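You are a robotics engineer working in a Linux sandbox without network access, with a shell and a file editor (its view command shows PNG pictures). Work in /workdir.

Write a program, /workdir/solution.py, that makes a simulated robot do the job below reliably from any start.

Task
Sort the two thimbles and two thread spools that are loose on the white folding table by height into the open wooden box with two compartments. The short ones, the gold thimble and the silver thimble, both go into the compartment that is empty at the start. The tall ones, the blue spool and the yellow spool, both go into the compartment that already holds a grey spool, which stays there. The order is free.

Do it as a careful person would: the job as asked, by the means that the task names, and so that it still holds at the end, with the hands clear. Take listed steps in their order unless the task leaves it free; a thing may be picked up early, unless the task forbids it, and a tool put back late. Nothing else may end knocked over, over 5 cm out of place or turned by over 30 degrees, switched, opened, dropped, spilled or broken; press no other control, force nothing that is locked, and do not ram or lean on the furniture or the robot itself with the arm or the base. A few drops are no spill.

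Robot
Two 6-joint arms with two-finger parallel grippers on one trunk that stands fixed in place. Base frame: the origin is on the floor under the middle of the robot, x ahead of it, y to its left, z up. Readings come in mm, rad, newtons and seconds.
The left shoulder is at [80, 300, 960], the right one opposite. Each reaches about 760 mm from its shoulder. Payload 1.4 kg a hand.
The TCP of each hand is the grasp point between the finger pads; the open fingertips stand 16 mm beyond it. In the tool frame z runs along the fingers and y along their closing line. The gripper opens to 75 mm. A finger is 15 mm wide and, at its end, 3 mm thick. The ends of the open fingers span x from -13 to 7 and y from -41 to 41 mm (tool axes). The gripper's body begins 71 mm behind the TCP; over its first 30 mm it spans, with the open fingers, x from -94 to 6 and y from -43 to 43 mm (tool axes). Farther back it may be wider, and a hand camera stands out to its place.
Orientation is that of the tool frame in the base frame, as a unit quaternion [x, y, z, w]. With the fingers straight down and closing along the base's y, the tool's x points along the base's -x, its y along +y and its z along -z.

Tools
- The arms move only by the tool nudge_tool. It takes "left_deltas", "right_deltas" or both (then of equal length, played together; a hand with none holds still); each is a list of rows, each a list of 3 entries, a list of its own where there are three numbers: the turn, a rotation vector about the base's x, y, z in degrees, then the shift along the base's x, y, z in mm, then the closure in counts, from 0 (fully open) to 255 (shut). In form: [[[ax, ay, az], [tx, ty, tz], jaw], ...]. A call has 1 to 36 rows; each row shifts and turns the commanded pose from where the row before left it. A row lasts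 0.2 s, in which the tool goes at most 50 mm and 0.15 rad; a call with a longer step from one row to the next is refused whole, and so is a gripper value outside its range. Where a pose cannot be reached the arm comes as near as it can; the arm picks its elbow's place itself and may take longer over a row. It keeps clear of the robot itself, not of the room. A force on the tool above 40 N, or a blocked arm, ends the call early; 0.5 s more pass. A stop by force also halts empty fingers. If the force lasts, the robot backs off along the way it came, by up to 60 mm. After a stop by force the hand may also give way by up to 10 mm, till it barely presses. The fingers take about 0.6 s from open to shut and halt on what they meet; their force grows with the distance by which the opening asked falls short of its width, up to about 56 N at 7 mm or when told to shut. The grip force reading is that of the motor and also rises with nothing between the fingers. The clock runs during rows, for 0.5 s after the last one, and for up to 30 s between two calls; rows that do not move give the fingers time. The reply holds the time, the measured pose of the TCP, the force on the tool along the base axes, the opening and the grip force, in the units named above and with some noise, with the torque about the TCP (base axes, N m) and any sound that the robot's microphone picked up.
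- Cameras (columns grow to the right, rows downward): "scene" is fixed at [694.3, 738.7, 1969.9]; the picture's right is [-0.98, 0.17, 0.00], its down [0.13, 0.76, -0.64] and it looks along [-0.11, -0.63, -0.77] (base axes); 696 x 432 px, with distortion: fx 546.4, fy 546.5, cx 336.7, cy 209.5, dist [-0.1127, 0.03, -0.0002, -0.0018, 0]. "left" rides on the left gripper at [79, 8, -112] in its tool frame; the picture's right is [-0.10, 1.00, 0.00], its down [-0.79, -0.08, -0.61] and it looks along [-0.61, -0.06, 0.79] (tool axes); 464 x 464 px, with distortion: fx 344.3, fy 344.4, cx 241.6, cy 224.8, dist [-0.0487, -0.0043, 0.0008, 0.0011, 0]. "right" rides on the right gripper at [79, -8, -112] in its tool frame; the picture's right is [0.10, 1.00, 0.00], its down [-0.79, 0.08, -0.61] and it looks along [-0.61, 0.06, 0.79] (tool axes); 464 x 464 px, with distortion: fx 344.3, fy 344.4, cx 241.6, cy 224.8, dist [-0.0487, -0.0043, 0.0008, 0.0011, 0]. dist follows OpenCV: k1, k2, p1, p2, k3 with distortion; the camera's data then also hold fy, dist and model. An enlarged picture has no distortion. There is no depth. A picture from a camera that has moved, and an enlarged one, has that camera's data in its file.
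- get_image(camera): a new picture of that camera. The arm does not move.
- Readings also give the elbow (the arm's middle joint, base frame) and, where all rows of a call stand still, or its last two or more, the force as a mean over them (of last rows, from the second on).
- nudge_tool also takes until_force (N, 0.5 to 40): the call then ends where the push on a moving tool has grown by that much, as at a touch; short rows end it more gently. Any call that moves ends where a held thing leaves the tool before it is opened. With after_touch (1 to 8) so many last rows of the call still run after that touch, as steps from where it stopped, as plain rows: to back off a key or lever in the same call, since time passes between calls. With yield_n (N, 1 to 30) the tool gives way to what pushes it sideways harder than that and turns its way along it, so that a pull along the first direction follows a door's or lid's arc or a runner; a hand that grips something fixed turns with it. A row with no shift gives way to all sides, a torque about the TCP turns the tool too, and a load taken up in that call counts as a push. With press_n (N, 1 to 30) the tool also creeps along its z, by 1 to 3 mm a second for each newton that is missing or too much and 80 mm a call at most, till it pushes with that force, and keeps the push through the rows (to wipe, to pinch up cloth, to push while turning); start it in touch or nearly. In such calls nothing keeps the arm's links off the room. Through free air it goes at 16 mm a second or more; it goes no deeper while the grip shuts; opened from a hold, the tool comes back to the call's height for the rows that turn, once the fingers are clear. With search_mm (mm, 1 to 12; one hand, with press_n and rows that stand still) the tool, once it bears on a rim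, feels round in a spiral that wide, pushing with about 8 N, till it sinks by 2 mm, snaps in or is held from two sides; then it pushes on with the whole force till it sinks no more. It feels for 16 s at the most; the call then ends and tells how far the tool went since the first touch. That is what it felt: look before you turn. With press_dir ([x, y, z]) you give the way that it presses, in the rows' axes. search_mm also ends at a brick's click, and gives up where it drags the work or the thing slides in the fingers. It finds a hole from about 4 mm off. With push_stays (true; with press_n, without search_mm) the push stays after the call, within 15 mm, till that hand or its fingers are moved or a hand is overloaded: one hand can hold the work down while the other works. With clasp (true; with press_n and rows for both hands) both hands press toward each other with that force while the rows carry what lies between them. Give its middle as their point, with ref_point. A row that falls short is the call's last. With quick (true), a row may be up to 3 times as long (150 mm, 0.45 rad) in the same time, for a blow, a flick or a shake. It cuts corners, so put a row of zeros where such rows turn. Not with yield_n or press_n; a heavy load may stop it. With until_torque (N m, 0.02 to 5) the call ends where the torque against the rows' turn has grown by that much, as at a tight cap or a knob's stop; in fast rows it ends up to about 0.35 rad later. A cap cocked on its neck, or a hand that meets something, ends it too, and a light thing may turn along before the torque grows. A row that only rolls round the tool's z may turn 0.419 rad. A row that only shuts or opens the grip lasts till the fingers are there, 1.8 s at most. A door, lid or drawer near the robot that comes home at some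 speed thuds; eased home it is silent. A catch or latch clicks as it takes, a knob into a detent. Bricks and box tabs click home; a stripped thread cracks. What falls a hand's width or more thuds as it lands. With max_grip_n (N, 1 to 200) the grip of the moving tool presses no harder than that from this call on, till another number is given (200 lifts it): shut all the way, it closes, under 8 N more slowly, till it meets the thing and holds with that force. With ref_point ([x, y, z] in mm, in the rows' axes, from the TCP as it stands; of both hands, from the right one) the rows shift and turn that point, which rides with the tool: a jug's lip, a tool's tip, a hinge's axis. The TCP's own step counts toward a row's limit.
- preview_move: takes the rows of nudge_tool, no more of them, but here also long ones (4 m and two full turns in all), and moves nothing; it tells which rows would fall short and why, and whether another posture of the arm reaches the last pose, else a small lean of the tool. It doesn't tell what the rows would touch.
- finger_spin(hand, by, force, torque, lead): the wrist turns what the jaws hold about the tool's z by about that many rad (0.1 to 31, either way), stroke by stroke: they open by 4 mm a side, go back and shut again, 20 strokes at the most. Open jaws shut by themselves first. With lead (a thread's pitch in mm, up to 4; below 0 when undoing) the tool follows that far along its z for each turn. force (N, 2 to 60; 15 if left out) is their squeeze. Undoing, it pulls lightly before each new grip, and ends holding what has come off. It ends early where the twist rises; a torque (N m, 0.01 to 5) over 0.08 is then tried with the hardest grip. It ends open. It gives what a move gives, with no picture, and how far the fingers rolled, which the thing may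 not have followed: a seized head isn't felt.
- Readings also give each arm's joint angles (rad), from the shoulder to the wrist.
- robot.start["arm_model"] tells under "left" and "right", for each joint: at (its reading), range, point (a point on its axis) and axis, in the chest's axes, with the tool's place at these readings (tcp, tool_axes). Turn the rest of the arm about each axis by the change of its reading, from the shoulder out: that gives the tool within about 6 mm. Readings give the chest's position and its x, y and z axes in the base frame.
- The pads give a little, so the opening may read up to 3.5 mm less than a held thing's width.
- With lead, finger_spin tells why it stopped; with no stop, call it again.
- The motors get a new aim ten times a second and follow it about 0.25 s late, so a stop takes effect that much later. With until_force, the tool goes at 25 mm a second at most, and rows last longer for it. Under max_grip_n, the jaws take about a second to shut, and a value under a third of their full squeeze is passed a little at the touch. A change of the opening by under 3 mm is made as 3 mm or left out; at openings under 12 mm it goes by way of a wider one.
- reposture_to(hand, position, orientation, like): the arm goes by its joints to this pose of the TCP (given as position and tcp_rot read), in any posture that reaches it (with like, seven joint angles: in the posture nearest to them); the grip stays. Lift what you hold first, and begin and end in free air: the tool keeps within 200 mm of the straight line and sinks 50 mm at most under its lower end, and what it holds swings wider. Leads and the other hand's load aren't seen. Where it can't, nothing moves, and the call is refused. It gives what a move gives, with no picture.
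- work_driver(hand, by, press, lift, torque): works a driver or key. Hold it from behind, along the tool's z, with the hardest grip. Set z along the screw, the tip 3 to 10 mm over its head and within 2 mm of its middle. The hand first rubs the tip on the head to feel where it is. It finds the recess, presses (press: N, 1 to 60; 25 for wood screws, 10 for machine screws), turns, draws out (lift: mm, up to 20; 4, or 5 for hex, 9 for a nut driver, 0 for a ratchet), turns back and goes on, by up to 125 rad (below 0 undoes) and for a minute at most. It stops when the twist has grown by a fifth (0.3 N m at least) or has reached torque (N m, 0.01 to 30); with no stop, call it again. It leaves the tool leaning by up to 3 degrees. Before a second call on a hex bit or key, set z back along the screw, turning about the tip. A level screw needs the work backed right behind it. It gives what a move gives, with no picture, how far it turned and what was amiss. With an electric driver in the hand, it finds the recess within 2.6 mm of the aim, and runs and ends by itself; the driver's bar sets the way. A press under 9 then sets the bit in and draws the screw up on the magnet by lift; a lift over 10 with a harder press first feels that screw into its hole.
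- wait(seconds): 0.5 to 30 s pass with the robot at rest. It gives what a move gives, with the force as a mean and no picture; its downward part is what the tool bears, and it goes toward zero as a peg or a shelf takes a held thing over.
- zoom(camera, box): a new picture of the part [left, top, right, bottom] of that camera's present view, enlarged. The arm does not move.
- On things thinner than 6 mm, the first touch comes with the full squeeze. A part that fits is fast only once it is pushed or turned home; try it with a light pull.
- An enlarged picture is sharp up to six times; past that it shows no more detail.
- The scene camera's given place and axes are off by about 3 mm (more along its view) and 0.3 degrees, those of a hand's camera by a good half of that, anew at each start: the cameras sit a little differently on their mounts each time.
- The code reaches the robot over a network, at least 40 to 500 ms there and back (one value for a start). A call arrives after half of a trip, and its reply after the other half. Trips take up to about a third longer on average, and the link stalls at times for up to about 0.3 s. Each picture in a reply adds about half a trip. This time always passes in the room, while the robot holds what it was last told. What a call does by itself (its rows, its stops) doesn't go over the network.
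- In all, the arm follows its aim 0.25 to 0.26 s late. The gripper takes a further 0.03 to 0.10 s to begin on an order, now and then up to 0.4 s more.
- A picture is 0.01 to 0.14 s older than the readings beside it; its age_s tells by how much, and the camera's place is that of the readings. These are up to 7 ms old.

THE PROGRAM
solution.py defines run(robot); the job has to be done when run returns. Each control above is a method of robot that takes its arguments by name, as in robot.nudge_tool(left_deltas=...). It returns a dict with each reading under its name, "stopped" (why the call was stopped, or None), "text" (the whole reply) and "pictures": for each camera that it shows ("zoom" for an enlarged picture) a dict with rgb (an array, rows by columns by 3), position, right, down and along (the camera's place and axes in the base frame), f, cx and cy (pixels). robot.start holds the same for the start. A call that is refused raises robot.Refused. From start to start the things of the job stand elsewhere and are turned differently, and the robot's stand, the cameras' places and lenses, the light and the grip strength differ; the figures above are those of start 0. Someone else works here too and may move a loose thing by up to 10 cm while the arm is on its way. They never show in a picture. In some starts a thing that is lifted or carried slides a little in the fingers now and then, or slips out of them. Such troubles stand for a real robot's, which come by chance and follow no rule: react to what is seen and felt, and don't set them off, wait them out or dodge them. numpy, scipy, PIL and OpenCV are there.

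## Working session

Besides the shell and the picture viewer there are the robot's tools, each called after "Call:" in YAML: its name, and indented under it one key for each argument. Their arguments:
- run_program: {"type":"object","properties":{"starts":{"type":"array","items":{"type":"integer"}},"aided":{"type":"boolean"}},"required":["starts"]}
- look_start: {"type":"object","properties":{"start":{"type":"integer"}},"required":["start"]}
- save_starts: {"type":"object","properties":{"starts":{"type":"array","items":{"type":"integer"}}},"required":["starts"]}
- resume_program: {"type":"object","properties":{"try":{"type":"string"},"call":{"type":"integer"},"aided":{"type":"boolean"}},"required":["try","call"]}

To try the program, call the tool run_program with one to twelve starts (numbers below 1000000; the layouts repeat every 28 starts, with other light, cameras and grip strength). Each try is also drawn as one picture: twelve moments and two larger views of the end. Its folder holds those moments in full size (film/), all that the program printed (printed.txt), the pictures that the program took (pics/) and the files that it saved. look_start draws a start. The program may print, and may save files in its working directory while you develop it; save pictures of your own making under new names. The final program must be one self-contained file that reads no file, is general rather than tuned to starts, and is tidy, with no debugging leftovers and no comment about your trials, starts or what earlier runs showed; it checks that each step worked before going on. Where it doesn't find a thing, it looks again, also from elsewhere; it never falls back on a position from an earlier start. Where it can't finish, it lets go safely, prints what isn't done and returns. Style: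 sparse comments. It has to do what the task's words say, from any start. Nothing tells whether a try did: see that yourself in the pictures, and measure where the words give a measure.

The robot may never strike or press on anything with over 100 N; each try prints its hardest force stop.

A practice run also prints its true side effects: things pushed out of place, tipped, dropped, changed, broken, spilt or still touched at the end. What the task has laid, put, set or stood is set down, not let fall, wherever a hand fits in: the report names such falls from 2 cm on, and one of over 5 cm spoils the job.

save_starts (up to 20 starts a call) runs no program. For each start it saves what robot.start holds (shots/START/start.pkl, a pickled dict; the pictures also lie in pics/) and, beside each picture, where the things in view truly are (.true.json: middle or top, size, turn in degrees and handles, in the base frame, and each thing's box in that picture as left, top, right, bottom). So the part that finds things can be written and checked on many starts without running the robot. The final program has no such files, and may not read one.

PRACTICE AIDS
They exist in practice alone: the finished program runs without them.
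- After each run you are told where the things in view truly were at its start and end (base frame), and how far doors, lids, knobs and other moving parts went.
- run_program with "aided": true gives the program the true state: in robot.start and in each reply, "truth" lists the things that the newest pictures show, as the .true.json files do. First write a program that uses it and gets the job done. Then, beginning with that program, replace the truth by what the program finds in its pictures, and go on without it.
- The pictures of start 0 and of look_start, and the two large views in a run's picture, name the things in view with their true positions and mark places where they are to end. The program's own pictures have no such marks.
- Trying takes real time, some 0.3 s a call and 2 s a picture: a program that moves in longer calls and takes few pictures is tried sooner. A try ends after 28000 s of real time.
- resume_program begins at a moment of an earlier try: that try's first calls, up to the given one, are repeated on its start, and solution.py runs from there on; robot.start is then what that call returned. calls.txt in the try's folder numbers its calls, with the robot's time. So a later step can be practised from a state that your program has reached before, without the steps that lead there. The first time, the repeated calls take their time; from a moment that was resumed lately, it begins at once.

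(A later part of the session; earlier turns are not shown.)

```bash
cd /workdir/dev/src; cat a_geom.py b_cam.py c_box.py
```

```text
import copy
import functools
import itertools
from types import SimpleNamespace

import cv2
import numpy as np
from scipy.spatial import ConvexHull
from scipy.spatial.transform import Rotation

TABLE, FRONT = 840.0, 520.0  # The table's height, and how far off its front edge may be.
SIGN = {'left': 1, 'right': -1}
rad = np.radians
norm = np.linalg.norm


def turn(axis, angle):
    c, s = np.cos(angle), np.sin(angle)
    i, j = (axis + 1) % 3, (axis + 2) % 3
    R = np.zeros(np.shape(angle) + (3, 3))
    R[..., axis, axis], R[..., i, i], R[..., i, j], R[..., j, i], R[..., j, j] = 1, c, -s, s, c
    return R


def rotation(vector):
    return cv2.Rodrigues(np.asarray(vector, float))[0]


def grid(*axes):
    return np.stack(np.meshgrid(*axes, indexing='ij'), -1).reshape(-1, len(axes)).astype(float)


# ---------------------------------------------------------------- arm and hand geometry

UPPER, FORE, WRIST = 264.0, np.array([-60.0, 0, 245]), 74.0
TOOL = np.array([44, 0, 166.3])
FORE_LENGTH, FORE_ANGLE = norm(FORE), np.arctan2(-FORE[0], FORE[2])
LOW = np.array([-2.4, -1.4, FORE_ANGLE + 0.2, -1.48, -1.4, -1.95])
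HIGH = np.array([2.4, 1.95, 2.9, 1.48, 1.4, 1.95])


def foot(side):
    return np.array([60.0, 300 * SIGN[side], 960])


def bearing(side, p):
    d = np.asarray(p)[..., :2] - foot(side)[:2]
    return np.arctan2(d[..., 1], d[..., 0])


def attitude(heading, tilt):
    """Fingers leaning by tilt from straight down toward heading, and closing level."""
    return turn(2, heading) @ turn(1, np.pi - tilt)


def forward(side, q):
    """Tool pose for the joints base, shoulder, elbow, wrist pitch, wrist yaw and roll."""
    R = turn(2, q[..., 0])
    p = foot(side) + 20 * R[..., 0]
    for joint, link in enumerate(((0, 0, UPPER), FORE, (0, 0, WRIST)), 1):
        R = R @ turn(1, q[..., joint])
        p = p + R @ link
    R = R @ turn(0, q[..., 4]) @ turn(2, q[..., 5])
    return p + R @ TOOL, R


def inverse(side, p, R):
    """Joints for a tool pose; NaN where the arm is too short."""
    w = p - R @ TOOL - foot(side)
    base = np.arctan2(w[..., 1], w[..., 0])
    M = turn(2, -base) @ R
    pitch, yaw = np.arctan2(M[..., 0, 2], M[..., 2, 2]) % (2 * np.pi), -np.arcsin(M[..., 1, 2])
    N = turn(0, -yaw) @ turn(1, -pitch) @ M
    r, h = norm(w[..., :2], axis=-1) - 20 - WRIST * np.sin(pitch), w[..., 2] - WRIST * np.cos(pitch)
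    c = (r * r + h * h - UPPER ** 2 - FORE_LENGTH ** 2) / (2 * UPPER * FORE_LENGTH)
    bend = np.arccos(np.where(abs(c) <= 1, c, np.nan))
    shoulder = np.arctan2(r, h) - np.arctan2(FORE_LENGTH * np.sin(bend), UPPER + FORE_LENGTH * np.cos(bend))
    elbow = bend + FORE_ANGLE
    roll = np.arctan2(N[..., 1, 0], N[..., 0, 0])
    return np.stack([base, shoulder, elbow, pitch - shoulder - elbow, yaw, roll], -1)


def read_joints(side, reply):
    j, s = reply[side + '_joint angles'], SIGN[side]
    return np.array([-s * j[0], j[1], j[3], j[4], s * (np.pi / 2 - j[5]), -s * j[6]])


FINGER = np.array([(7, 0, 16), (7, 3, 16), (-8, 0, 16), (-8, 3, 16), (7, 0, -57), (7, 21, -57), (7, 21, -45),
                   (-50, 0, -30), (-94, 0, -57), (-94, 20, -57)], float)
RAIL = grid((-94, 7), (-43, 43), (-101, -57))


def fingers(width, points=FINGER):
    return [(points + (0, width / 2, 0)) * (1, s, 1) for s in (-1, 1)]


# ---------------------------------------------------------------- pictures

def sample(image, u):
    """The image at the pixels u, of any shape (..., 2)."""
    flat = np.asarray(u, np.float32).reshape(-1, 2)
    grid = np.resize(flat, (len(flat) // 1024 + 1, 1024, 2))
    got = cv2.remap(image, grid, None, cv2.INTER_LINEAR, borderMode=cv2.BORDER_REPLICATE)
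    return got.reshape(-1, *image.shape[2:])[:len(flat)].reshape(*np.shape(u)[:-1], *image.shape[2:])


class Camera:
    def __init__(self, picture):
        self.p = np.array(picture['position'], float)
        u, _, v = np.linalg.svd(np.stack([picture['right'], picture['down'], picture['along']], 1))
        self.R = u @ v
        self.f = np.array([picture['f'], picture.get('fy', picture['f'])])
        self.c = np.array([picture['cx'], picture['cy']])
        self.k = np.array(picture.get('dist', np.zeros(5)), float)

    def moved(self, p, R):
        other = copy.copy(self)
        other.p, other.R = p, R
        return other

    def depth(self, P):
        return (P - self.p) @ self.R[:, 2]

    def pixel(self, P):
        d = (np.asarray(P, float) - self.p) @ self.R
        x, y = np.moveaxis(d[..., :2] / np.maximum(d[..., 2:], 1), -1, 0)
        r2 = np.minimum(x * x + y * y, 1.5)
        k1, k2, p1, p2 = self.k[:4]
        gain = 1 + k1 * r2 + k2 * r2 * r2 + 2 * p1 * np.clip(y, -1, 1) + 2 * p2 * np.clip(x, -1, 1)
        return self.c + self.f * np.stack([x * gain + p2 * r2, y * gain + p1 * r2], -1)

    def ray(self, u):
        K = np.array([[self.f[0], 0, self.c[0]], [0, self.f[1], self.c[1]], [0, 0, 1]])
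        n = cv2.undistortPoints(np.reshape(u, (-1, 1, 2)).astype(float), K, self.k).reshape(np.shape(u))
        return np.concatenate([n, np.ones_like(n[..., :1])], -1) @ self.R.T


# ---------------------------------------------------------------- the box

HALF_X, HALF_Y, RIM, WALL, DIVIDER, FLOOR = 75.0, 130.0, 85.0, 8.0, 3.75, 6.0
ROUND = 2.5
LID_LEAN = turn(1, rad(4))
BOX_SOLIDS = [(np.array([0, 0, RIM / 2]), np.eye(3), np.array([HALF_X, HALF_Y, RIM / 2]))] + [
    (np.array([84.4, 66 * s, 162]), LID_LEAN, np.array([4.0, 64, 75])) for s in (-1, 1)]


def from_box(box, P):
    return P @ turn(2, box[2]).T + (box[0], box[1], TABLE)


def into_box(box, P):
    return (P - (box[0], box[1], TABLE)) @ turn(2, box[2])


def compartment(P):
    """1 or -1 for points of the box frame over the left or right compartment, else 0."""
    x, y = abs(P[..., 0]), abs(P[..., 1])
    return np.sign(P[..., 1]) * ((x < HALF_X - WALL) & (y > DIVIDER) & (y < HALF_Y - WALL))


def gap_to_box(box, P):
    return norm(np.maximum(abs(into_box(box, P)[..., :2]) - (HALF_X, HALF_Y), 0), axis=-1)


def behind_solid(eye, P, solid, reach=np.inf):
    """Whether the rays from eye through P meet the solid, within reach times their length."""
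    centre, axes, half = solid
    e, d = (eye - centre) @ axes, (P - eye) @ axes
    d = np.where(abs(d) < 1e-9, 1e-9, d)
    a, b = (-half - e) / d, (half - e) / d
    enter, leave = np.minimum(a, b).max(-1), np.maximum(a, b).min(-1)
    return (enter < leave) & (leave > 0) & (enter < reach)


def in_sight(box, eye, P):
    """Whether the box leaves the points P in view from eye."""
    eye, P = into_box(box, eye), into_box(box, P)
    at_rim = eye + (P - eye) * ((RIM - eye[..., 2:]) / np.minimum((P - eye)[..., 2:], -1e-6))
    through_top = (eye[..., 2] > RIM) & (compartment(P) != 0) & (compartment(at_rim) == compartment(P))
    body, *lids = (behind_solid(eye, P, solid, 1) for solid in BOX_SOLIDS)
    return (through_top | ~body) & ~np.any(lids, 0)


def box_outline(eye):
    """Points on the box's silhouette with their outward normals and tangents, in the box frame."""
    rows = []
    for k, (centre, axes, half) in enumerate(BOX_SOLIDS):
        e = (eye - centre) @ axes
        for along, sa, sb in itertools.product(range(3), (-1, 1), (-1, 1)):
            a, b = (along + 1) % 3, (along + 2) % 3
            if half[along] < 10 or (sa * e[a] > half[a]) == (sb * e[b] > half[b]):
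                continue
            corner = sa * axes[:, a] + sb * axes[:, b]
            steps = np.arange(5 - half[along], half[along] - 4, 7)
            P = centre + sa * half[a] * axes[:, a] + sb * half[b] * axes[:, b] + steps[:, None] * axes[:, along]
            N = np.cross(axes[:, along], P - eye)
            N *= np.sign(N @ corner)[:, None] / norm(N, axis=1, keepdims=True)
            P = P + ROUND * (N - corner)
            free = np.ones(len(P), bool)
            for other in BOX_SOLIDS[:k] + BOX_SOLIDS[k + 1:]:
                for gap in (1, 5, 10):
                    free &= ~behind_solid(eye, P + gap * N, other)
            rows.append(np.stack([P, N, np.broadcast_to(axes[:, along], P.shape)])[:, free])
    return np.concatenate(rows, 1)


def woodiness(colour):
    """0 for the table and anything grey, 1 for wood; colour is relative to the table's."""
    return np.clip((np.log((colour[..., 0] + 0.04) / (colour[..., 2] + 0.04)) - 0.12) / 0.36, 0, 1)


def box_edges(view, camera, box, reach):
    """Where the picture shows the box's outline, within reach pixels of where it should be."""
    P, N, T = box_outline(into_box(box, camera.p))
    u = camera.pixel(from_box(box, P))
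    t = camera.pixel(from_box(box, P + T)) - u
    t /= norm(t, axis=1, keepdims=True) + 1e-9
    n = t[:, ::-1] * (-1, 1)
    n *= np.sign(np.sum(n * (camera.pixel(from_box(box, P + N)) - u), 1))[:, None]
    seen = (camera.depth(from_box(box, P)) > 30) & (sample(view.hidden, u) == 0)
    P, u, t, n = P[seen], u[seen], t[seen], n[seen]
    steps = np.arange(-reach - 3, reach + 3.1, 0.5)
    line = u[:, None] + steps[:, None] * n[:, None]
    profile = sum(sample(view.colour, line + j * t[:, None]) for j in range(-2, 3)) / 5
    wood = woodiness(profile)
    step = (wood[:, :-12] + wood[:, 2:-10] - wood[:, 10:-2] - wood[:, 12:]) / 2
    slope = norm(profile[:, 4:-8] - profile[:, 8:-4], axis=2) / (profile[:, 6:-6].mean(2) + 0.5)
    score = np.clip(step - 0.3, 0, 0.3) * slope * (sample(view.hidden, line[:, 6:-6]) == 0)
    best = np.clip(score.argmax(1), 1, score.shape[1] - 2)
    a, b, c = (score[np.arange(len(u)), best + j] for j in (-1, 0, 1))
    offset = steps[6:-6][best] + 0.25 * (a - c) / np.minimum(a - 2 * b + c, -1e-6)
    found = (b > 0.01) & (b >= np.maximum(a, c))
    return P[found], (u + offset[:, None] * n)[found], n[found], len(P)


def search_box(view, camera):
    """The pose on the table at which the box's outline best encloses the wood in the picture."""
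    red, green, blue = np.moveaxis(np.log(view.colour + 0.04), -1, 0)
    hue = (red - green) / np.maximum(red - blue, 0.1)
    wood = cv2.GaussianBlur(woodiness(view.colour) * ((hue > 0.15) & (hue < 0.7)), (0, 0), 1.5)
    places = grid(np.arange(520, 960, 12), np.arange(-330, 430, 12), [0])[:, None]
    best, middle = (-1, None), (720, 50)
    for yaw in (0, *rad(np.arange(-30, 31, 6))):
        box = (*middle, yaw)
        P, N, _ = box_outline(into_box(box, camera.p))[:, ::2]
        inner, outer = (from_box((0, 0, yaw), P + gap * N) + places for gap in (-9, 9))
        score = (sample(wood, camera.pixel(inner)) - sample(wood, camera.pixel(outer))).mean(1)
        if score.max() > best[0]:
            middle = places[score.argmax(), 0, :2]
            best = (score.max(), np.array([*middle, yaw]))
    return best
```

```bash
cd /workdir/dev/src; cat d_survey.py e_things.py
```

```text
# ---------------------------------------------------------------- calibration

SCENE, BOX, ARM = slice(0, 6), slice(6, 9), {'left': slice(9, 24), 'right': slice(24, 39)}
LEAN = turn(1, rad(-1.15))


def droop(q):
    """How far the links sag past their motors."""
    none = np.zeros(q.shape[:-1])
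    return rad(np.stack([none, 0.33 + 0.33 * np.sin(q[..., 1]), none + 0.46,
                         0.67 * np.sin(q[..., 1:4].sum(-1)), -0.64 * q[..., 4], none], -1))


class View:
    """A picture, its colours relative to the table's, and its camera as the readings give it."""

    def __init__(self, picture, box, arm=None):
        self.camera = Camera(picture)
        self.side = arm.side if arm else None
        rgb = picture['rgb'].astype(np.float32)
        self.hidden = np.zeros(rgb.shape[:2], np.uint8)
        if arm:
            self.q = arm.q
            p, R = forward(arm.side, arm.motors)
            self.mount = R.T @ (self.camera.p - p), R.T @ self.camera.R
            for part in (RAIL * (1, 1.5, 1), *fingers(arm.width)):
                corners = np.int32(self.camera.pixel(p + part @ R.T))
                cv2.fillConvexPoly(self.hidden, cv2.convexHull(corners), 1)
            self.hidden = cv2.dilate(self.hidden, np.ones((9, 9), np.uint8))
        self.hidden = np.pad(self.hidden[3:-3, 3:-3], 3, constant_values=1)
        top = grid(np.arange(530, 950, 8), np.arange(-300, 420, 8), [TABLE])
        u = self.camera.pixel(top[(self.camera.depth(top) > 20) & (gap_to_box(box, top) > 10) & in_sight(box, self.camera.p, top)])
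        u = u[sample(self.hidden, u) == 0]
        colours, rank = (sample(rgb, u), 70) if len(u) > 100 else (rgb[self.hidden == 0], 88)
        self.colour = rgb / (1 + np.median(colours[colours[:, 2] >= np.percentile(colours[:, 2], rank)], 0))


class Survey:
    """Running estimate of the box's pose and of the errors of the scene camera, the arms and their cameras."""

    def __init__(self, start):
        self.home = {side: read_joints(side, start) for side in SIGN}
        arm = [*rad([0.3, 0.3, 0.3, 3.2, 1, 2.6]), 1.5, 1.5, 1.5, 1.6, 1.2, 1.6, *rad([0.17] * 3)]
        self.mean = np.zeros(39)
        self.mean[BOX] = (2000, 0, 0)
        self.cov = np.diag(np.square([4, 4, 4, *rad([0.3] * 3), 1, 1, 1] + 2 * arm))
        self.random = np.random.default_rng(0)

    @property
    def box(self):
        return self.mean[BOX].copy()

    def expect_box(self, pose, mm, angle):
        self.mean[BOX] = pose
        self.cov[BOX], self.cov[:, BOX] = 0, 0
        self.cov[BOX, BOX] = np.diag(np.square([mm, mm, angle]))

    def origin(self, side, error):
        """The readings are right about the tool's place in the posture that the arm starts in."""
        home = self.home[side]
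        read, true = forward(side, np.array([home, home + error[:6] + droop(home)]))[0]
        return read + error[6:9] - LEAN @ true

    def tool(self, side, q, state=None):
        error = (self.mean if state is None else state)[ARM[side]]
        p, R = forward(side, q + error[:6] + droop(q))
        return self.origin(side, error) + p @ LEAN.T, LEAN @ R

    def joints(self, side, p, R, spare=0):
        """Joint readings at which the tool truly has this pose; NaN where it can't."""
        error = self.mean[ARM[side]]
        q = inverse(side, (p - self.origin(side, error)) @ LEAN, LEAN.T @ R) - error[:6]
        q = q - droop(q)
        return np.where(((q > LOW + spare) & (q < HIGH - spare)).all(-1, keepdims=True), q, np.nan)

    def camera(self, view, state=None):
        state = self.mean if state is None else state
        if view.side is None:
            return view.camera.moved(view.camera.p + state[SCENE][:3], rotation(state[SCENE][3:]) @ view.camera.R)
        p, R = self.tool(view.side, view.q, state)
        error = state[ARM[view.side]]
        return view.camera.moved(p + R @ (view.mount[0] + error[9:12]), R @ rotation(error[12:]) @ view.mount[1])

    def update(self, view):
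        """Fits the box's outline in the view and, if it fits, takes over what that tells."""
        root = np.linalg.cholesky(self.cov)
        jitter = np.array([0.7] * 3 + [rad(0.09)] * 3) * (1 if view.side else 0.2)

        def scene(z):
            state = self.mean + root @ z[6:]
            camera, e = self.camera(view, state), jitter * z[:6]
            return camera.moved(camera.p + e[:3], rotation(e[3:]) @ camera.R), state[BOX]

        def pixels(z, P):
            camera, box = scene(z)
            return camera.pixel(from_box(box, P))

        def slopes(z, P):
            u = pixels(z, P)
            return u, np.stack([pixels(z + 0.01 * d, P) - u for d in np.eye(len(z))], -1) / 0.01

        z = np.zeros(6 + len(self.mean))
        camera, box = scene(z)
        P, N, _ = box_outline(into_box(box, camera.p))
        seen = (camera.depth(from_box(box, P)) > 30) & (sample(view.hidden, pixels(z, P)) == 0)
        if seen.sum() < 30:
            return False
        P, N = P[seen][::2], N[seen][::2]
        u, J = slopes(z, P)
        spread = np.sqrt(np.mean(J ** 2) * len(z))
        if spread > 4:
            guesses = 1.3 * self.random.standard_normal((6000, len(z)))
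            u = u + np.einsum('pij,gj->gpi', J, guesses)
            out = pixels(z, P + 7 * N) - pixels(z, P)
            wood = cv2.GaussianBlur(woodiness(view.colour), (0, 0), 3)
            clear = sum(sample(view.hidden, u + s * out) for s in (-1, 1)) == 0
            z = guesses[((sample(wood, u - out) - sample(wood, u + out)) * clear).sum(1).argmax()]
        for reach in (20, 12, 6, 3) if spread > 4 else (10, 5, 3):
            P, U, n, expected = box_edges(view, *scene(z), reach)
            if len(P) < 25:
                return False
            for _ in range(3):
                u, J = slopes(z, P)
                miss, J = np.sum((u - U) * n, 1) - 0.3, np.einsum('pi,pij->pj', n, J)
                weight = 1 / (1 + (4 * miss / reach) ** 2)
                information = J.T * weight @ J + np.eye(len(z))
                z = np.linalg.solve(information, J.T * weight @ (J @ z - miss))
        self.last = (np.sum(abs(miss) < 1), expected, z @ z, spread, scene(z), U)
        if np.sum(abs(miss) < 1) < max(25, (0.45 if spread > 4 else 0.3) * expected) or z @ z > 45:
            return False
        self.mean = self.mean + root @ z[6:]
        self.cov = root @ np.linalg.inv(information)[6:, 6:] @ root.T
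        return True


# ---------------------------------------------------------------- thimbles and spools

# Convex parts as (height, radius) rings; the first one bears the colour.
THIMBLE = [[(0, 9.3), (18, 7.1), (22, 4)]]
SPOOL = [[(4, 12), (40, 12)], [(0, 15), (4, 15)], [(40, 15), (44, 15)]]
SHAPES = {'blue spool': SPOOL, 'yellow spool': SPOOL, 'gold thimble': THIMBLE, 'silver thimble': THIMBLE,
          'grey spool': SPOOL[2:]}
UP = np.array([0.0, 0, 1])
LINING = 10.0  # Things sink into the box's lining by this much; fingertips don't.


class Thing:
    """A thimble or spool; it stands where heading is None, else it lies with its top that way."""

    def __init__(self, name, place, heading=None, score=0.0):
        self.name, self.place, self.heading, self.score = name, np.array(place, float), heading, score
        self.shape = SHAPES[name]
        self.length, self.radius = np.concatenate(self.shape).max(0)
        self.sunk = LINING * (place[2] > TABLE + FLOOR / 2)
        self.cov, self.weight, self.inspected = 25 * np.eye(2), 0.1, False

    @property
    def height(self):
        return self.length if self.heading is None else 2 * self.radius - 2 * (self.shape is THIMBLE)

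    @property
    def centre(self):
        return self.place + UP * self.height / 2

    @property
    def axis(self):
        return UP if self.heading is None else turn(2, self.heading) @ turn(1, 0.12 * (self.shape is THIMBLE))[:, 0]

    @property
    def spread(self):
        return self.radius if self.heading is None else np.hypot(self.radius, self.length / 2)

    def rings(self):
        across = np.linalg.svd(self.axis[None])[2][1:]
        circle = turn(2, np.linspace(0, 2 * np.pi, 16, endpoint=False))[:, :2, 0] @ across
        return np.concatenate([self.centre + r * circle + (z - self.length / 2) * self.axis
                               for z, r in np.concatenate(self.shape)])

    def covers(self, eye, point):
        """Whether the line of sight to the point passes through the thing."""
        sight = (point - eye) / norm(point - eye)
        spine = self.centre + np.outer(np.linspace(-0.5, 0.5, 7) * self.length, self.axis) - eye
        return norm(np.cross(spine, sight), axis=1).min() < self.radius

    def contour(self, eye):
        """Edge points, their normals and points on the coloured part, as offsets from the centre."""
        sight = self.centre - eye
        distance = norm(sight)
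        plane = np.linalg.svd(sight[None])[2][1:]
        across = np.linalg.svd(self.axis[None])[2][1:]
        ring = turn(2, np.linspace(0, 2 * np.pi, 24, endpoint=False))[:, :2, 0] @ across
        level = self.length / 2 - sight @ self.axis
        edges, nearer = [], []

        def cover(points, hull):
            return np.min(np.sum((hull[0] - points[:, None]) * hull[1], -1), -1)

        for part in sorted(self.shape, key=lambda part: max(part[0][0] - level, level - part[-1][0])):
            if self.heading is None and part[-1][0] < self.sunk:
                continue
            X = sight + np.concatenate([r * ring + (z - self.length / 2) * self.axis for z, r in part])
            X[:, 2] = np.maximum(X[:, 2], self.place[2] + self.sunk - eye[2])
            flat = X @ plane.T * (distance ** 2 / (X @ sight))[:, None]
            corners = cv2.convexHull(flat.astype(np.float32))[:, 0].astype(float)
            sides = np.roll(corners, -1, 0) - corners
            lengths = norm(sides, axis=1)
            hull = corners, sides[:, ::-1] * (1, -1) / lengths[:, None]
            run = np.arange(0, lengths.sum(), self.radius / 6)
            k = np.searchsorted(np.cumsum(lengths), run, 'right')
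            points = corners[k] + sides[k] * (1 - (np.cumsum(lengths)[k] - run) / lengths[k])[:, None]
            free = np.all([cover(points, other) < -0.2 for other in nearer] + [run >= 0], 0)
            edges.append(np.stack([points, hull[1][k]])[:, free])
            if part is self.shape[0]:
                body = grid(*2 * [np.linspace(-1, 1, 13) * self.length / 2])
                body = body[np.all([cover(body, other) < -1.5 for other in nearer] + [cover(body, hull) > 1.5], 0)]
            nearer.append(hull)
        return (*np.concatenate(edges, 1) @ plane, body @ plane)


def coloured(name, colour):
    red, green, blue = np.moveaxis(np.log(colour + 0.04), -1, 0)
    if name.startswith('blue'):
        return blue - red > 0.25
    if name.startswith(('yellow', 'gold')):
        return (red - blue > 0.3) & (red - green < 0.33 * (red - blue))
    return (abs(red - blue - 0.05) < 0.3) & (green > -1.2)


def bare(colour):
    """Whether the colour is that of the table's top."""
    colour = np.log(colour + 0.04)
    return (np.ptp(colour, axis=-1) < 0.09) & (colour.mean(-1) > -0.7)


def edge_directions(colour):
    """Per pixel, twice the angle of sharp edges as a vector, which is short where there is none."""
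    fine = cv2.GaussianBlur(np.log(colour + 0.15), (0, 0), 1.0)
    fine -= 0.8 * cv2.GaussianBlur(fine, (0, 0), 3)
    gx, gy = (cv2.Sobel(fine, -1, *d, scale=1 / 8) for d in ((1, 0), (0, 1)))
    xx, yy, xy = (cv2.GaussianBlur((a * b).mean(2), (0, 0), 0.7) for a, b in ((gx, gx), (gy, gy), (gx, gy)))
    floor = 3 * np.median(xx + yy) + 0.003 ** 2
    return np.dstack([xx - yy, 2 * xy]) / (xx + yy + floor)[..., None]


class Finder:
    """Finds things in one view by their contours and colours."""

    def __init__(self, view, camera, box):
        self.view, self.camera, self.box = view, camera, box
        self.directions = edge_directions(view.colour)
        self.u = 2.0 * np.argwhere(view.hidden[::2, ::2] == 0)[:, ::-1]
        self.rays = camera.ray(self.u)
        self.busy = [sample(cv2.blur(norm(self.directions, axis=2), (n, n)), self.u) for n in (25, 81)]

    def visible(self, P):
        return in_sight(self.box, self.camera.p, P) & (self.camera.depth(P) > 40) & (
            sample(self.view.hidden, self.camera.pixel(P)) == 0)

    def bare_around(self, thing):
        ring = thing.place + 1.8 * thing.spread * turn(2, np.linspace(0, 2 * np.pi, 24, endpoint=False))[..., 0]
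        seen = ring[self.visible(ring)]
        return bare(sample(self.view.colour, self.camera.pixel(seen))).mean() if len(seen) else 0

    def scores(self, thing, places):
        """How well the picture shows the thing's contour and colour at each of these neighbouring places."""
        P, N, body = thing.contour(self.camera.p)
        centres = (places + UP * thing.height / 2)[:, None]
        n = self.camera.pixel(thing.centre + P + N) - self.camera.pixel(thing.centre + P)
        angle = 2 * np.arctan2(n[:, 1], n[:, 0])
        seen, inside = self.visible(thing.centre + P), self.visible(thing.centre + body)
        if seen.mean() < 0.4:
            return np.zeros(len(places))
        along = sample(self.directions, self.camera.pixel(centres + P[seen]))
        score = np.sum(along * np.c_[np.cos(angle), np.sin(angle)][seen], (1, 2)) / np.sqrt(seen.sum() * len(P))
        if inside.sum() < 4:
            return score * 0.6
        share = coloured(thing.name, sample(self.view.colour, self.camera.pixel(centres + body[inside]))).mean(1)
        return score * np.clip(share / 0.6, 0, 1)

    def refine(self, thing):
        thing = Thing(thing.name, thing.place, thing.heading)
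        ground = thing.place[2]
        for reach in (3.0, 2.0, 1.2, 1.2):
            P, N, _ = thing.contour(self.camera.p)
            seen = self.visible(thing.centre + P)
            if seen.sum() < 10:
                return thing
            P, N, sight = P[seen], N[seen], thing.centre - self.camera.p
            steps = np.linspace(-reach, reach, 25)
            tangent = np.cross(N, sight) / norm(sight)
            line = thing.centre + P[:, None] + steps[:, None] * N[:, None]
            gap = N[:, None] * norm(sight) / self.camera.f[0]
            a, b = (sum(sample(self.view.colour, self.camera.pixel(line + s * gap + j * tangent[:, None]))
                        for j in (-0.7, 0, 0.7)) / 3 for s in (-1, 1))
            slope = norm(a - b, axis=2) / (a + b + 0.3).mean(2)
            best = slope.argmax(1)
            miss = steps[best]
            weight = np.minimum(slope.max(1) / 0.04, 1) * (abs(miss) < reach) / (1 + (2.5 * miss / reach) ** 2) / 0.7 ** 2
            J = np.c_[N - np.outer(np.sum(N * P, 1), sight / (sight @ sight)), np.sum(N * np.cross(UP, P), 1)]
            prior = np.diag(1 / np.square([20, 20, 1.5, 1e-4 if thing.heading is None else 0.3]))
            step = np.linalg.solve(J.T * weight @ J + prior, J.T * weight @ miss + prior[2] * (ground - thing.place[2]))
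            thing.place += step[:3]
            if thing.heading is not None:
                thing.heading += step[3]
        thing.score = self.scores(thing, thing.place[None])[0]
        return thing

    def find(self, name, allowed, ground=TABLE, lying=False):
        """The best matches, at places for which allowed is true."""
        headings = np.arange(0, np.pi * (1 + (SHAPES[name] is THIMBLE)), np.pi / 8) if lying else [None]
        model = Thing(name, (0, 0, ground), headings[0])
        level = model.height / 2 if lying else np.mean(model.shape[0], 0)[0]
        places = self.camera.p + self.rays * (ground + level - self.camera.p[2]) / np.minimum(self.rays[:, 2:], -1e-3)
        size = model.radius * self.camera.f[0] / self.camera.depth(places)
        worth = cv2.dilate(np.uint8(coloured(name, self.view.colour)), np.ones((15, 15)))
        keep = allowed(places) & (size > 0.6 * model.radius) & (sample(worth, self.u) > 0)
        keep &= np.where(size < 16, self.busy[0] > 0.2, self.busy[1] > 0.1)
        places[:, 2] = ground
        keep[keep] = self.visible(places[keep] + UP * 0.9 * model.height)
        cells = np.unique(np.c_[self.u // 36, np.log(norm(places - self.camera.p, axis=1)) // 0.2][keep], axis=0, return_inverse=True)[1].ravel()
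        places, rough = places[keep], []
        for cell, heading in itertools.product(np.unique(cells), headings):
            here = places[cells == cell]
            scores = self.scores(Thing(name, here.mean(0), heading), here)
            rough.append(Thing(name, here[scores.argmax()], heading, scores.max()))
        rough = sorted((thing for thing in rough if thing.score > 0.2), key=lambda thing: -thing.score)
        return sorted(map(self.refine, rough[:6]), key=lambda thing: -thing.score)
```

```bash
cd /workdir/dev/src; cat f_arm.py g_room.py h_plan.py i_watch.py
```

```text
# ---------------------------------------------------------------- moving an arm

PLAY = rad([0.33, 0.75, 0.2, 0.35, 0.3, 0.3])
SAG = rad([0.02, 0.13, -0.05, 0.15, 0.05, 0])
BACKLASH = rad([0.11, 0, 0, 0, 0, 0])


class Trouble(Exception):
    pass


def travel(side, a, b):
    """Length of the way between two postures, in millimetres or their like in turns of the joints."""
    return np.maximum(norm(forward(side, a)[0] - forward(side, b)[0], axis=-1), 380 * abs(a - b).max(-1))


class Arm:
    """Moves along joint paths, making up for the play of the joints."""

    def __init__(self, robot, survey, side):
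        self.robot, self.survey, self.side = robot, survey, side
        self.way, self.bias, self.jaw = np.zeros(6), -SAG, 0
        self.read(robot.start)
        self.command = forward(side, self.motors)
        self.first_view = View(robot.start['pictures'][side], survey.box, self)

    @property
    def pose(self):
        return self.survey.tool(self.side, self.q)

    def read(self, reply):
        self.motors, self.width = read_joints(self.side, reply), reply[self.side + '_grip_width']
        self.q = self.motors - BACKLASH * self.way

    def send(self, rows, **options):
        reply = self.robot.nudge_tool(**{self.side + '_deltas': rows}, **options)
        self.read(reply)
        if reply['stopped'] or 'out of reach' in reply['text']:
            self.regain()
            raise Trouble(f"the {self.side} arm stopped: {reply['stopped'] or 'out of reach'}")

    def regain(self):
        """After a stop the commanded pose is unknown, so it is set anew."""
        reply = self.robot.wait(seconds=0.5)
        self.read(reply)
        p, R = self.command = forward(self.side, self.motors)
        self.read(self.robot.reposture_to(hand=self.side, position=p.tolist(), like=reply[self.side + '_joint angles'],
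                                          orientation=Rotation.from_matrix(R).as_quat().tolist()))

    def move(self, *postures, pace=30):
        path = np.array([self.q, *postures])
        way = np.cumsum(np.r_[0, travel(self.side, path[:-1], path[1:]) + 1e-6])
        share = np.linspace(0, 1, int(1.3 * way[-1] / pace) + 2)[1:]
        share = 0.4 * share + 0.6 * share ** 2 * (3 - 2 * share)
        rows, turned_at = [], self.q
        for posture in np.transpose([np.interp(share * way[-1], way, joint) for joint in path.T]):
            moved = abs(posture - turned_at) > rad(0.1)
            self.way = np.where(moved, np.sign(posture - turned_at), self.way)
            turned_at = np.where(moved, posture, turned_at)
            p, R = forward(self.side, np.clip(posture + self.bias + PLAY * self.way, LOW - 0.05, HIGH + 0.05))
            shift, spin = p - self.command[0], Rotation.from_matrix(R @ self.command[1].T).as_rotvec()
            parts = int(max(norm(shift) / 48, norm(spin) / 0.14)) + 1
            rows += [[np.degrees(spin / parts).tolist(), (shift / parts).tolist(), self.jaw]] * parts
            self.command = p, R
        rows.append([[0, 0, 0], [0, 0, 0], self.jaw])
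        for first in range(0, len(rows), 36):
            self.send(rows[first:first + 36])
        self.bias = np.clip(self.bias + 0.6 * (path[-1] - self.q), -0.015, 0.015)

    def follow(self, P, R, pace=16, tolerance=np.inf):
        """Goes through true tool poses, and corrects at the last one till it is met within tolerance."""
        postures = self.survey.joints(self.side, P, R, -0.03)
        if np.isnan(postures).any():
            raise Trouble(f'the way is out of reach for the {self.side} arm')
        self.move(*postures, pace=pace)
        for _ in range(3):
            if norm(self.pose[0] - P[-1]) > tolerance:
                self.move(postures[-1])

    def grip(self, width, force=20):
        self.jaw = int(round(255 * max(1 - width / 75, 0)))
        self.send([[[0, 0, 0], [0, 0, 0], self.jaw]] * 2, max_grip_n=force)

    def look(self):
        return View(self.robot.get_image(camera=self.side)['pictures'][self.side], self.survey.box, self)


# ---------------------------------------------------------------- clearances

def line(a, b, step):
    return np.linspace(a, b, int(norm(np.subtract(b, a)) / step) + 2)


def wires(corners, step):
    """Points along the edges of the corners' convex hull."""
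    edges = {tuple(sorted(pair)) for face in ConvexHull(corners).simplices for pair in itertools.combinations(face, 2)}
    return np.concatenate([line(corners[a], corners[b], step) for a, b in sorted(edges)])


FINGER_WIRES, RAIL_WIRES = wires(FINGER, 6), wires(RAIL, 9)


def hand(side, width, load=()):
    """The hand with its camera and what it holds as balls (x, y, z, radius) in the tool frame, in mixed order."""
    lens = (88, 8 * SIGN[side], -124)
    parts = [(np.concatenate([*fingers(width, FINGER_WIRES), RAIL_WIRES, np.reshape(load, (-1, 3))]), 0),
             (line((-44, 0, -100), (-44, 0, -200), 14), 33), (line((-15, 0, -105), lens, 6), 6), ([lens], 13)]
    balls = np.concatenate([np.c_[points, np.full(len(points), radius)] for points, radius in parts])
    return np.float32(balls[np.argsort(np.random.default_rng(0).random(len(balls)) - balls[:, 3])])


class Room:
    """The table, the box and the things, as obstacles; ground is the height that counts as the table's."""

    def __init__(self, box, things, ground=-4.0):
        self.box, self.ground = box, ground
        self.posts = [(*into_box(box, thing.place + UP * thing.height).tolist(), float(thing.spread)) for thing in things]

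    def distance(self, P):
        x, y, z = np.moveaxis(P, -1, 0)
        ax, ay = abs(x), abs(y)

        def gap(*excesses):
            return np.sqrt(sum(np.maximum(excess, 0) ** 2 for excess in excesses))

        outside = gap(ax - HALF_X, ay - HALF_Y)
        inside = np.minimum(np.minimum(HALF_X - WALL - ax, HALF_Y - WALL - ay), ay - DIVIDER)
        gaps = [gap(np.maximum(outside, inside), z - RIM), gap(74 - x, ay - HALF_Y, z - 240),
                z - self.ground - np.float32(FLOOR) * (outside == 0)]
        gaps += [gap(np.hypot(x - a, y - b) - radius, z - top) for a, b, top, radius in self.posts]
        return np.min(gaps, 0)

    def clearance(self, balls, p, R, need=-np.inf):
        """Least distance of the balls at each tool pose; not exact where it is under need."""
        p, R = np.float32(into_box(self.box, p)), np.float32(turn(2, -self.box[2]) @ R)
        least = np.where(np.isfinite(p).all(-1), np.inf, -np.inf)
        for part in np.array_split(balls, len(balls) // 40 + 1):
            live = least > need
            P = p[live][:, None] + np.tensordot(R[live], part[:, :3], (2, 1)).swapaxes(1, 2)
            least[live] = np.minimum(least[live], (self.distance(P) - part[:, 3]).min(1))
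        return least


# ---------------------------------------------------------------- planning

PAD = np.array([0.0, 0, 9])
MARGIN, AIR, BEST_TILT, PINCH_WIDTH = 3.5, 50.0, rad(40), 40


def corridor(survey, side, room, balls, p, R, back, need=MARGIN):
    """Tool poses from this one up into free air, drawing back by about so much; None if there are none."""
    rise = 100 if compartment(into_box(room.box, p)) and p[2] < TABLE + RIM - 15 else 70
    ways = grid((0, 15, 30), np.arange(-20, 81, 20), rad([-8, 0, 8, 16, 24]))
    share = np.linspace(0, 1, 13)
    P = p + share[:, None] * ((rise + ways[:, :1]) * UP - ways[:, 1:2] * np.cross(R[:, 1], UP))[:, None]
    turned = R @ turn(1, -ways[:, 2:] * share)
    P[np.isnan(survey.joints(side, P, turned, 0.06 * share[:, None])).any((1, 2))] = np.nan
    P[Room(room.box, [], AIR).clearance(balls, P[:, -1], turned[:, -1]) < 12] = np.nan
    clear = room.clearance(balls, P[:, 1:], turned[:, 1:], need)
    score = np.minimum(clear, 12).mean(1) - (ways[:, 0] + abs(ways[:, 1] - back)) / 30 - 2 * abs(ways[:, 2])
    score[clear.min(1) <= need] = -np.inf
    return (P[score.argmax()], turned[score.argmax()]) if score.max() > -np.inf else None


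def route(survey, side, room, balls, start, goal):
    """A posture to go by, so that the hand keeps well clear on its way to the goal."""
    scatter = survey.random.standard_normal((400, 6)) * np.outer(np.linspace(0, 1, 400), (0.3, 0.4, 0.4, 0.4, 0.15, 0.2))
    vias = np.clip((start + goal) / 2 + scatter, LOW, HIGH)
    need = min(18, room.clearance(balls, *survey.tool(side, np.array([start, goal]))).min() - 2)
    for via in vias[np.argsort(travel(side, start, vias) + travel(side, vias, goal))]:
        path = np.concatenate([np.linspace(end, via, int(travel(side, end, via) / 12) + 2) for end in (start, goal)])
        if room.clearance(balls, *survey.tool(side, path), need).min() > need:
            return via
    raise Trouble(f'the {side} arm has no free way')


def ranked(score, allowed):
    return np.flatnonzero(allowed)[np.argsort(-score[allowed])]


def strain(q):
    """A cost for a wrist turned aside and for an arm near full stretch."""
    return 4 * abs(q[:, 4]) + 10 * np.maximum(LOW[2] + 0.2 - q[:, 2], 0)


def plan_grasp(survey, side, room, thing, variety):
    """How to take a thing: the opening, the ways down and up, and its points in the tool frame."""
    heading, tilt, spare, higher = grid(bearing(side, thing.place) + rad(np.arange(-66, 67, 6)),
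                                        rad(np.arange(10, 66, 2)), (5, 8, 13), thing.height * np.array([0, 0.07, 0.14])).T
    R = attitude(heading, tilt)
    level = max(thing.height - 10, 15) if thing.heading is None else max(thing.height / 2, 12.5)
    p = thing.place + np.outer(level + higher, UP) - R @ PAD - R[..., 2] * higher[:, None] / 2
    q = survey.joints(side, p, R)
    p[np.isnan(q).any(1)] = np.nan
    widths = np.minimum(np.ptp(R[..., 1] @ thing.rings().T, axis=1) + 2 * spare, 75).round()
    clear = np.zeros(len(p))
    for width in np.unique(widths):
        clear[widths == width] = room.clearance(hand(side, width), p[widths == width], R[widths == width], MARGIN)
    score = np.minimum(clear, 7.5) + 0.5 * spare - 1.2 * higher - 12 * abs(tilt - BEST_TILT) - strain(q)
    score += variety * survey.random.standard_normal(len(score))
    if thing.heading is not None:
        score -= 12 * np.sin((2 if thing.shape is SPOOL else 1) * (heading - thing.heading)) ** 2
    for k in ranked(score, clear > MARGIN)[:30]:
        load = (thing.rings() - p[k]) @ R[k]
        down = corridor(survey, side, room, hand(side, widths[k]), p[k], R[k], 60)
        up = down and corridor(survey, side, room, hand(side, np.ptp(load[:, 1]), load), p[k], R[k], 0, 2)
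        if up:
            return SimpleNamespace(side=side, thing=thing, width=widths[k], tilt=tilt[k], down=down, up=up, load=load)


def plan_setting(survey, room, grasp, spots, costs, pair, highest):
    """How to set a grasp's load down on one of the spots; with pair, so that another like it still finds room."""
    side, load = grasp.side, grasp.load
    girth = np.ptp(load[:, 1])
    balls = hand(side, girth + 8, load)
    spot, yaw, tilt, fall = grid(range(len(spots)), rad(np.arange(-24, 25, 8)), rad(np.arange(24, 66, 4)),
                                 np.arange(1, highest + 1, 5)).T
    spot = spot.astype(int)
    R = attitude(bearing(side, spots[spot]) + yaw, tilt)
    p = spots[spot] - R @ load.mean(0)
    p[:, 2] = spots[spot, 2] + fall - (R[:, 2] @ load.T).min(1)
    q = survey.joints(side, p, R)
    tips = p[:, 2] + (R[:, 2] @ FINGER.T).min(1) - spots[spot, 2] - LINING * (spots[spot, 2] > TABLE)
    p[np.isnan(q).any(1) | (abs(tilt - grasp.tilt) > rad(21)) | (tips < -1.5)] = np.nan
    clear = room.clearance(balls, p, R, MARGIN)
    score = np.minimum(clear, 7) - 0.7 * fall - 14 * abs(tilt - grasp.tilt) - strain(q) - costs[spot]
    best = ranked(score, clear > MARGIN)
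    best = best[np.sort(np.unique(spot[best], return_index=True)[1])]
    if pair and len(best):
        offset = spots[spot[best], None] - spots[spot[best]]
        aside, beyond = (np.sum(offset * axis, -1) for axis in (R[best, :, 1], np.cross(R[best, :, 1], UP)))
        second = np.where((beyond > girth + 7) | (abs(aside) > girth + 18), score[best], -np.inf).max(1)
        best = best[ranked(score[best] + second, np.isfinite(second))]
    for k in best[:15]:
        way = corridor(survey, side, room, balls, p[k], R[k], 20, MARGIN - 1)
        if way:
            return SimpleNamespace(way=way, spot=spots[spot[k]], fall=fall[k], width=girth + 8)


def plan_haul(survey, things, box, goal):
    """How to pinch one of the box's walls and slide the box to the goal."""
    x, y, depth, tilt = grid(np.arange(-55, 10, 5), (WALL / 2 - HALF_Y, 0, HALF_Y - WALL / 2), (0, 4, 8, 12),
                             rad(np.arange(30, 70, 3))).T
    stages = np.linspace(box, goal, 9)
    P = np.stack([from_box(stage, np.c_[x, y, RIM - depth]) for stage in stages], 1)
    R = attitude(stages[:, 2], tilt[:, None])
    plans = []
    for side in SIGN:
        balls, q = hand(side, PINCH_WIDTH), survey.joints(side, P, R, 0.05)
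        clear = np.where(np.isnan(q).any((1, 2)), -np.inf, np.inf)
        for k, stage in enumerate(stages):
            live = clear > MARGIN
            clear[live] = np.minimum(clear[live], Room(stage, things).clearance(balls, P[live, k], R[live, k], MARGIN))
        score = np.minimum(clear, 8) + 0.6 * depth - abs(y) / 30 - 5 * tilt - strain(q[:, 0]) - strain(q[:, -1])
        for k in ranked(score, clear > MARGIN)[:10]:
            down, up = (corridor(survey, side, Room(stages[j], things), balls, P[k, j], R[k, j], 40) for j in (0, -1))
            if down and up:
                plans.append(SimpleNamespace(side=side, down=down, along=(P[k], R[k]), up=up, score=score[k]))
                break
    return max(plans, key=lambda plan: plan.score, default=None)


def plan_view(survey, arm, room, targets, distance, shunned=()):
    """A posture in free air from which the hand's camera sees many of the targets, from about that distance."""
    middle = targets.mean(0)
    q = np.array([bearing(arm.side, middle), 0.3, 1.5, 0.6, 0, 0]) + survey.random.standard_normal((30000, 6)) * (
        0.3, 0.5, 0.5, 0.6, 0.35, 0.7)
    q = q[((q > LOW + 0.1) & (q < HIGH - 0.1)).all(1)]
    p, R = survey.tool(arm.side, q)
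    camera = arm.first_view.camera.moved(*arm.first_view.mount)
    eye, local = p + R @ camera.p, (targets - p[:, None]) @ R
    near = cv2.dilate(arm.first_view.hidden, np.ones((41, 41), np.uint8))
    seen = (camera.depth(local) > 60) & (sample(near, camera.pixel(local)) == 0) & in_sight(room.box, eye[:, None], targets)
    reach = norm(eye - middle, axis=1)
    score = 3 * seen.mean(1) + (eye[:, 2] - middle[2]) / reach - 2 * abs(np.log(reach / distance))
    score -= travel(arm.side, arm.q, q) / 1200
    for place in shunned:
        score -= np.maximum(1 - norm(eye - place, axis=1) / 120, 0)
    best = ranked(score, seen.any(1) & (p[:, 0] > 280) & (p[:, 1] * SIGN[arm.side] > -120))[:400]
    best = best[room.clearance(hand(arm.side, 75)[::2], p[best], R[best], 30) > 30]
    return q[best[0]] if len(best) else None


# ---------------------------------------------------------------- keeping track of the things

GREY, LOOSE = 'grey spool', ('blue spool', 'yellow spool', 'gold thimble', 'silver thimble')
FOUND, FOLLOWED = 0.45, 0.36


class Watch:
    """All sightings of the things, each with the weight of the pictures that bear it out."""

    def __init__(self, survey):
        self.survey, self.sightings, self.boxed, self.tumbled = survey, [], set(), set()

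    def best(self, name):
        return max((thing for thing in self.sightings if thing.name == name), key=lambda thing: thing.weight, default=None)

    def forget(self, name):
        self.sightings = [thing for thing in self.sightings if thing.name != name]

    def half(self, thing):
        return compartment(into_box(self.survey.box, thing.place))

    def on_table(self, P):
        return (gap_to_box(self.survey.box, P) > 4) & (P[:, 0] > FRONT - 50) & (P[:, 0] < 900) & (abs(P[:, 1]) < 560)

    def in_box(self, P):
        return compartment(into_box(self.survey.box, P)) != 0

    def matches(self, finder, name):
        fallen = name in self.boxed | self.tumbled
        if fallen or name == GREY:
            for lying in (False, True)[:1 + fallen]:
                yield from finder.find(name, self.in_box, TABLE + FLOOR, lying)
        if name != GREY:
            for lying in (False, True)[:1 + (name in self.tumbled)]:
                found = finder.find(name, self.on_table, TABLE, lying)
                yield from (hit for hit in found if hit.place[0] > FRONT + 10 or finder.bare_around(hit) > 0.4)

    def hits(self, finder, names, stowed):
        """What the view shows; of matches that cover each other in the picture, only the best."""
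        eye, kept = finder.camera.p, []
        followed = (finder.refine(thing) for thing in self.sightings if thing.name in names)
        hits = [hit for hit in followed if hit.score > FOLLOWED]
        hits += [hit for name in names for hit in self.matches(finder, name) if hit.score > FOUND]
        for hit in sorted(hits, key=lambda hit: -hit.score - 0.3 * (hit.shape is SPOOL)):
            rivals = [other for other in stowed if hit.shape is THIMBLE or norm(hit.place - other.place) < 20]
            if not any(other.covers(eye, hit.centre) for other in kept + rivals):
                kept.append(hit)
        return kept

    def observe(self, view, names, stowed=()):
        camera = self.survey.camera(view)
        finder = Finder(view, camera, self.survey.box)
        hits, missed = self.hits(finder, names, stowed), [thing for thing in self.sightings if thing.name in names]
        for hit in hits:
            sight = hit.centre - camera.p
            across = min(1 + 0.004 * norm(sight), 3.5)
            along = min(across * norm(sight) / max(-sight[2], 1), 1 + 0.04 * norm(sight))
            ahead = sight[:2] / norm(sight[:2])
            hit.cov = across ** 2 * np.eye(2) + max(along ** 2 - across ** 2, 0) * np.outer(ahead, ahead)
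            hit.weight = hit.score - 0.3
            for thing in missed:
                shift, spread = (hit.place - thing.place)[:2], thing.cov + hit.cov + np.eye(2)
                if thing.name == hit.name and shift @ np.linalg.solve(spread, shift) < 16:
                    gain = (thing.cov + np.eye(2)) @ np.linalg.inv(spread)
                    thing.place[:2] += gain @ shift
                    thing.cov, thing.heading = gain @ hit.cov, hit.heading
                    thing.weight += hit.weight
                    missed.remove(thing)
                    break
            else:
                hit.place[2] = TABLE + FLOOR * (hit.sunk > 0)
                self.sightings.append(hit)
        for thing in missed:
            plain = finder.visible(thing.rings()).mean() > 0.9 and not any(
                hit.name != thing.name and hit.covers(camera.p, thing.centre) and hit.shape is SPOOL and
                camera.depth(hit.centre) < camera.depth(thing.centre) for hit in hits)
            if plain and thing.name != GREY and camera.depth(thing.centre) < 280:
                self.sightings.remove(thing)
            elif plain:
                thing.weight /= 2
```

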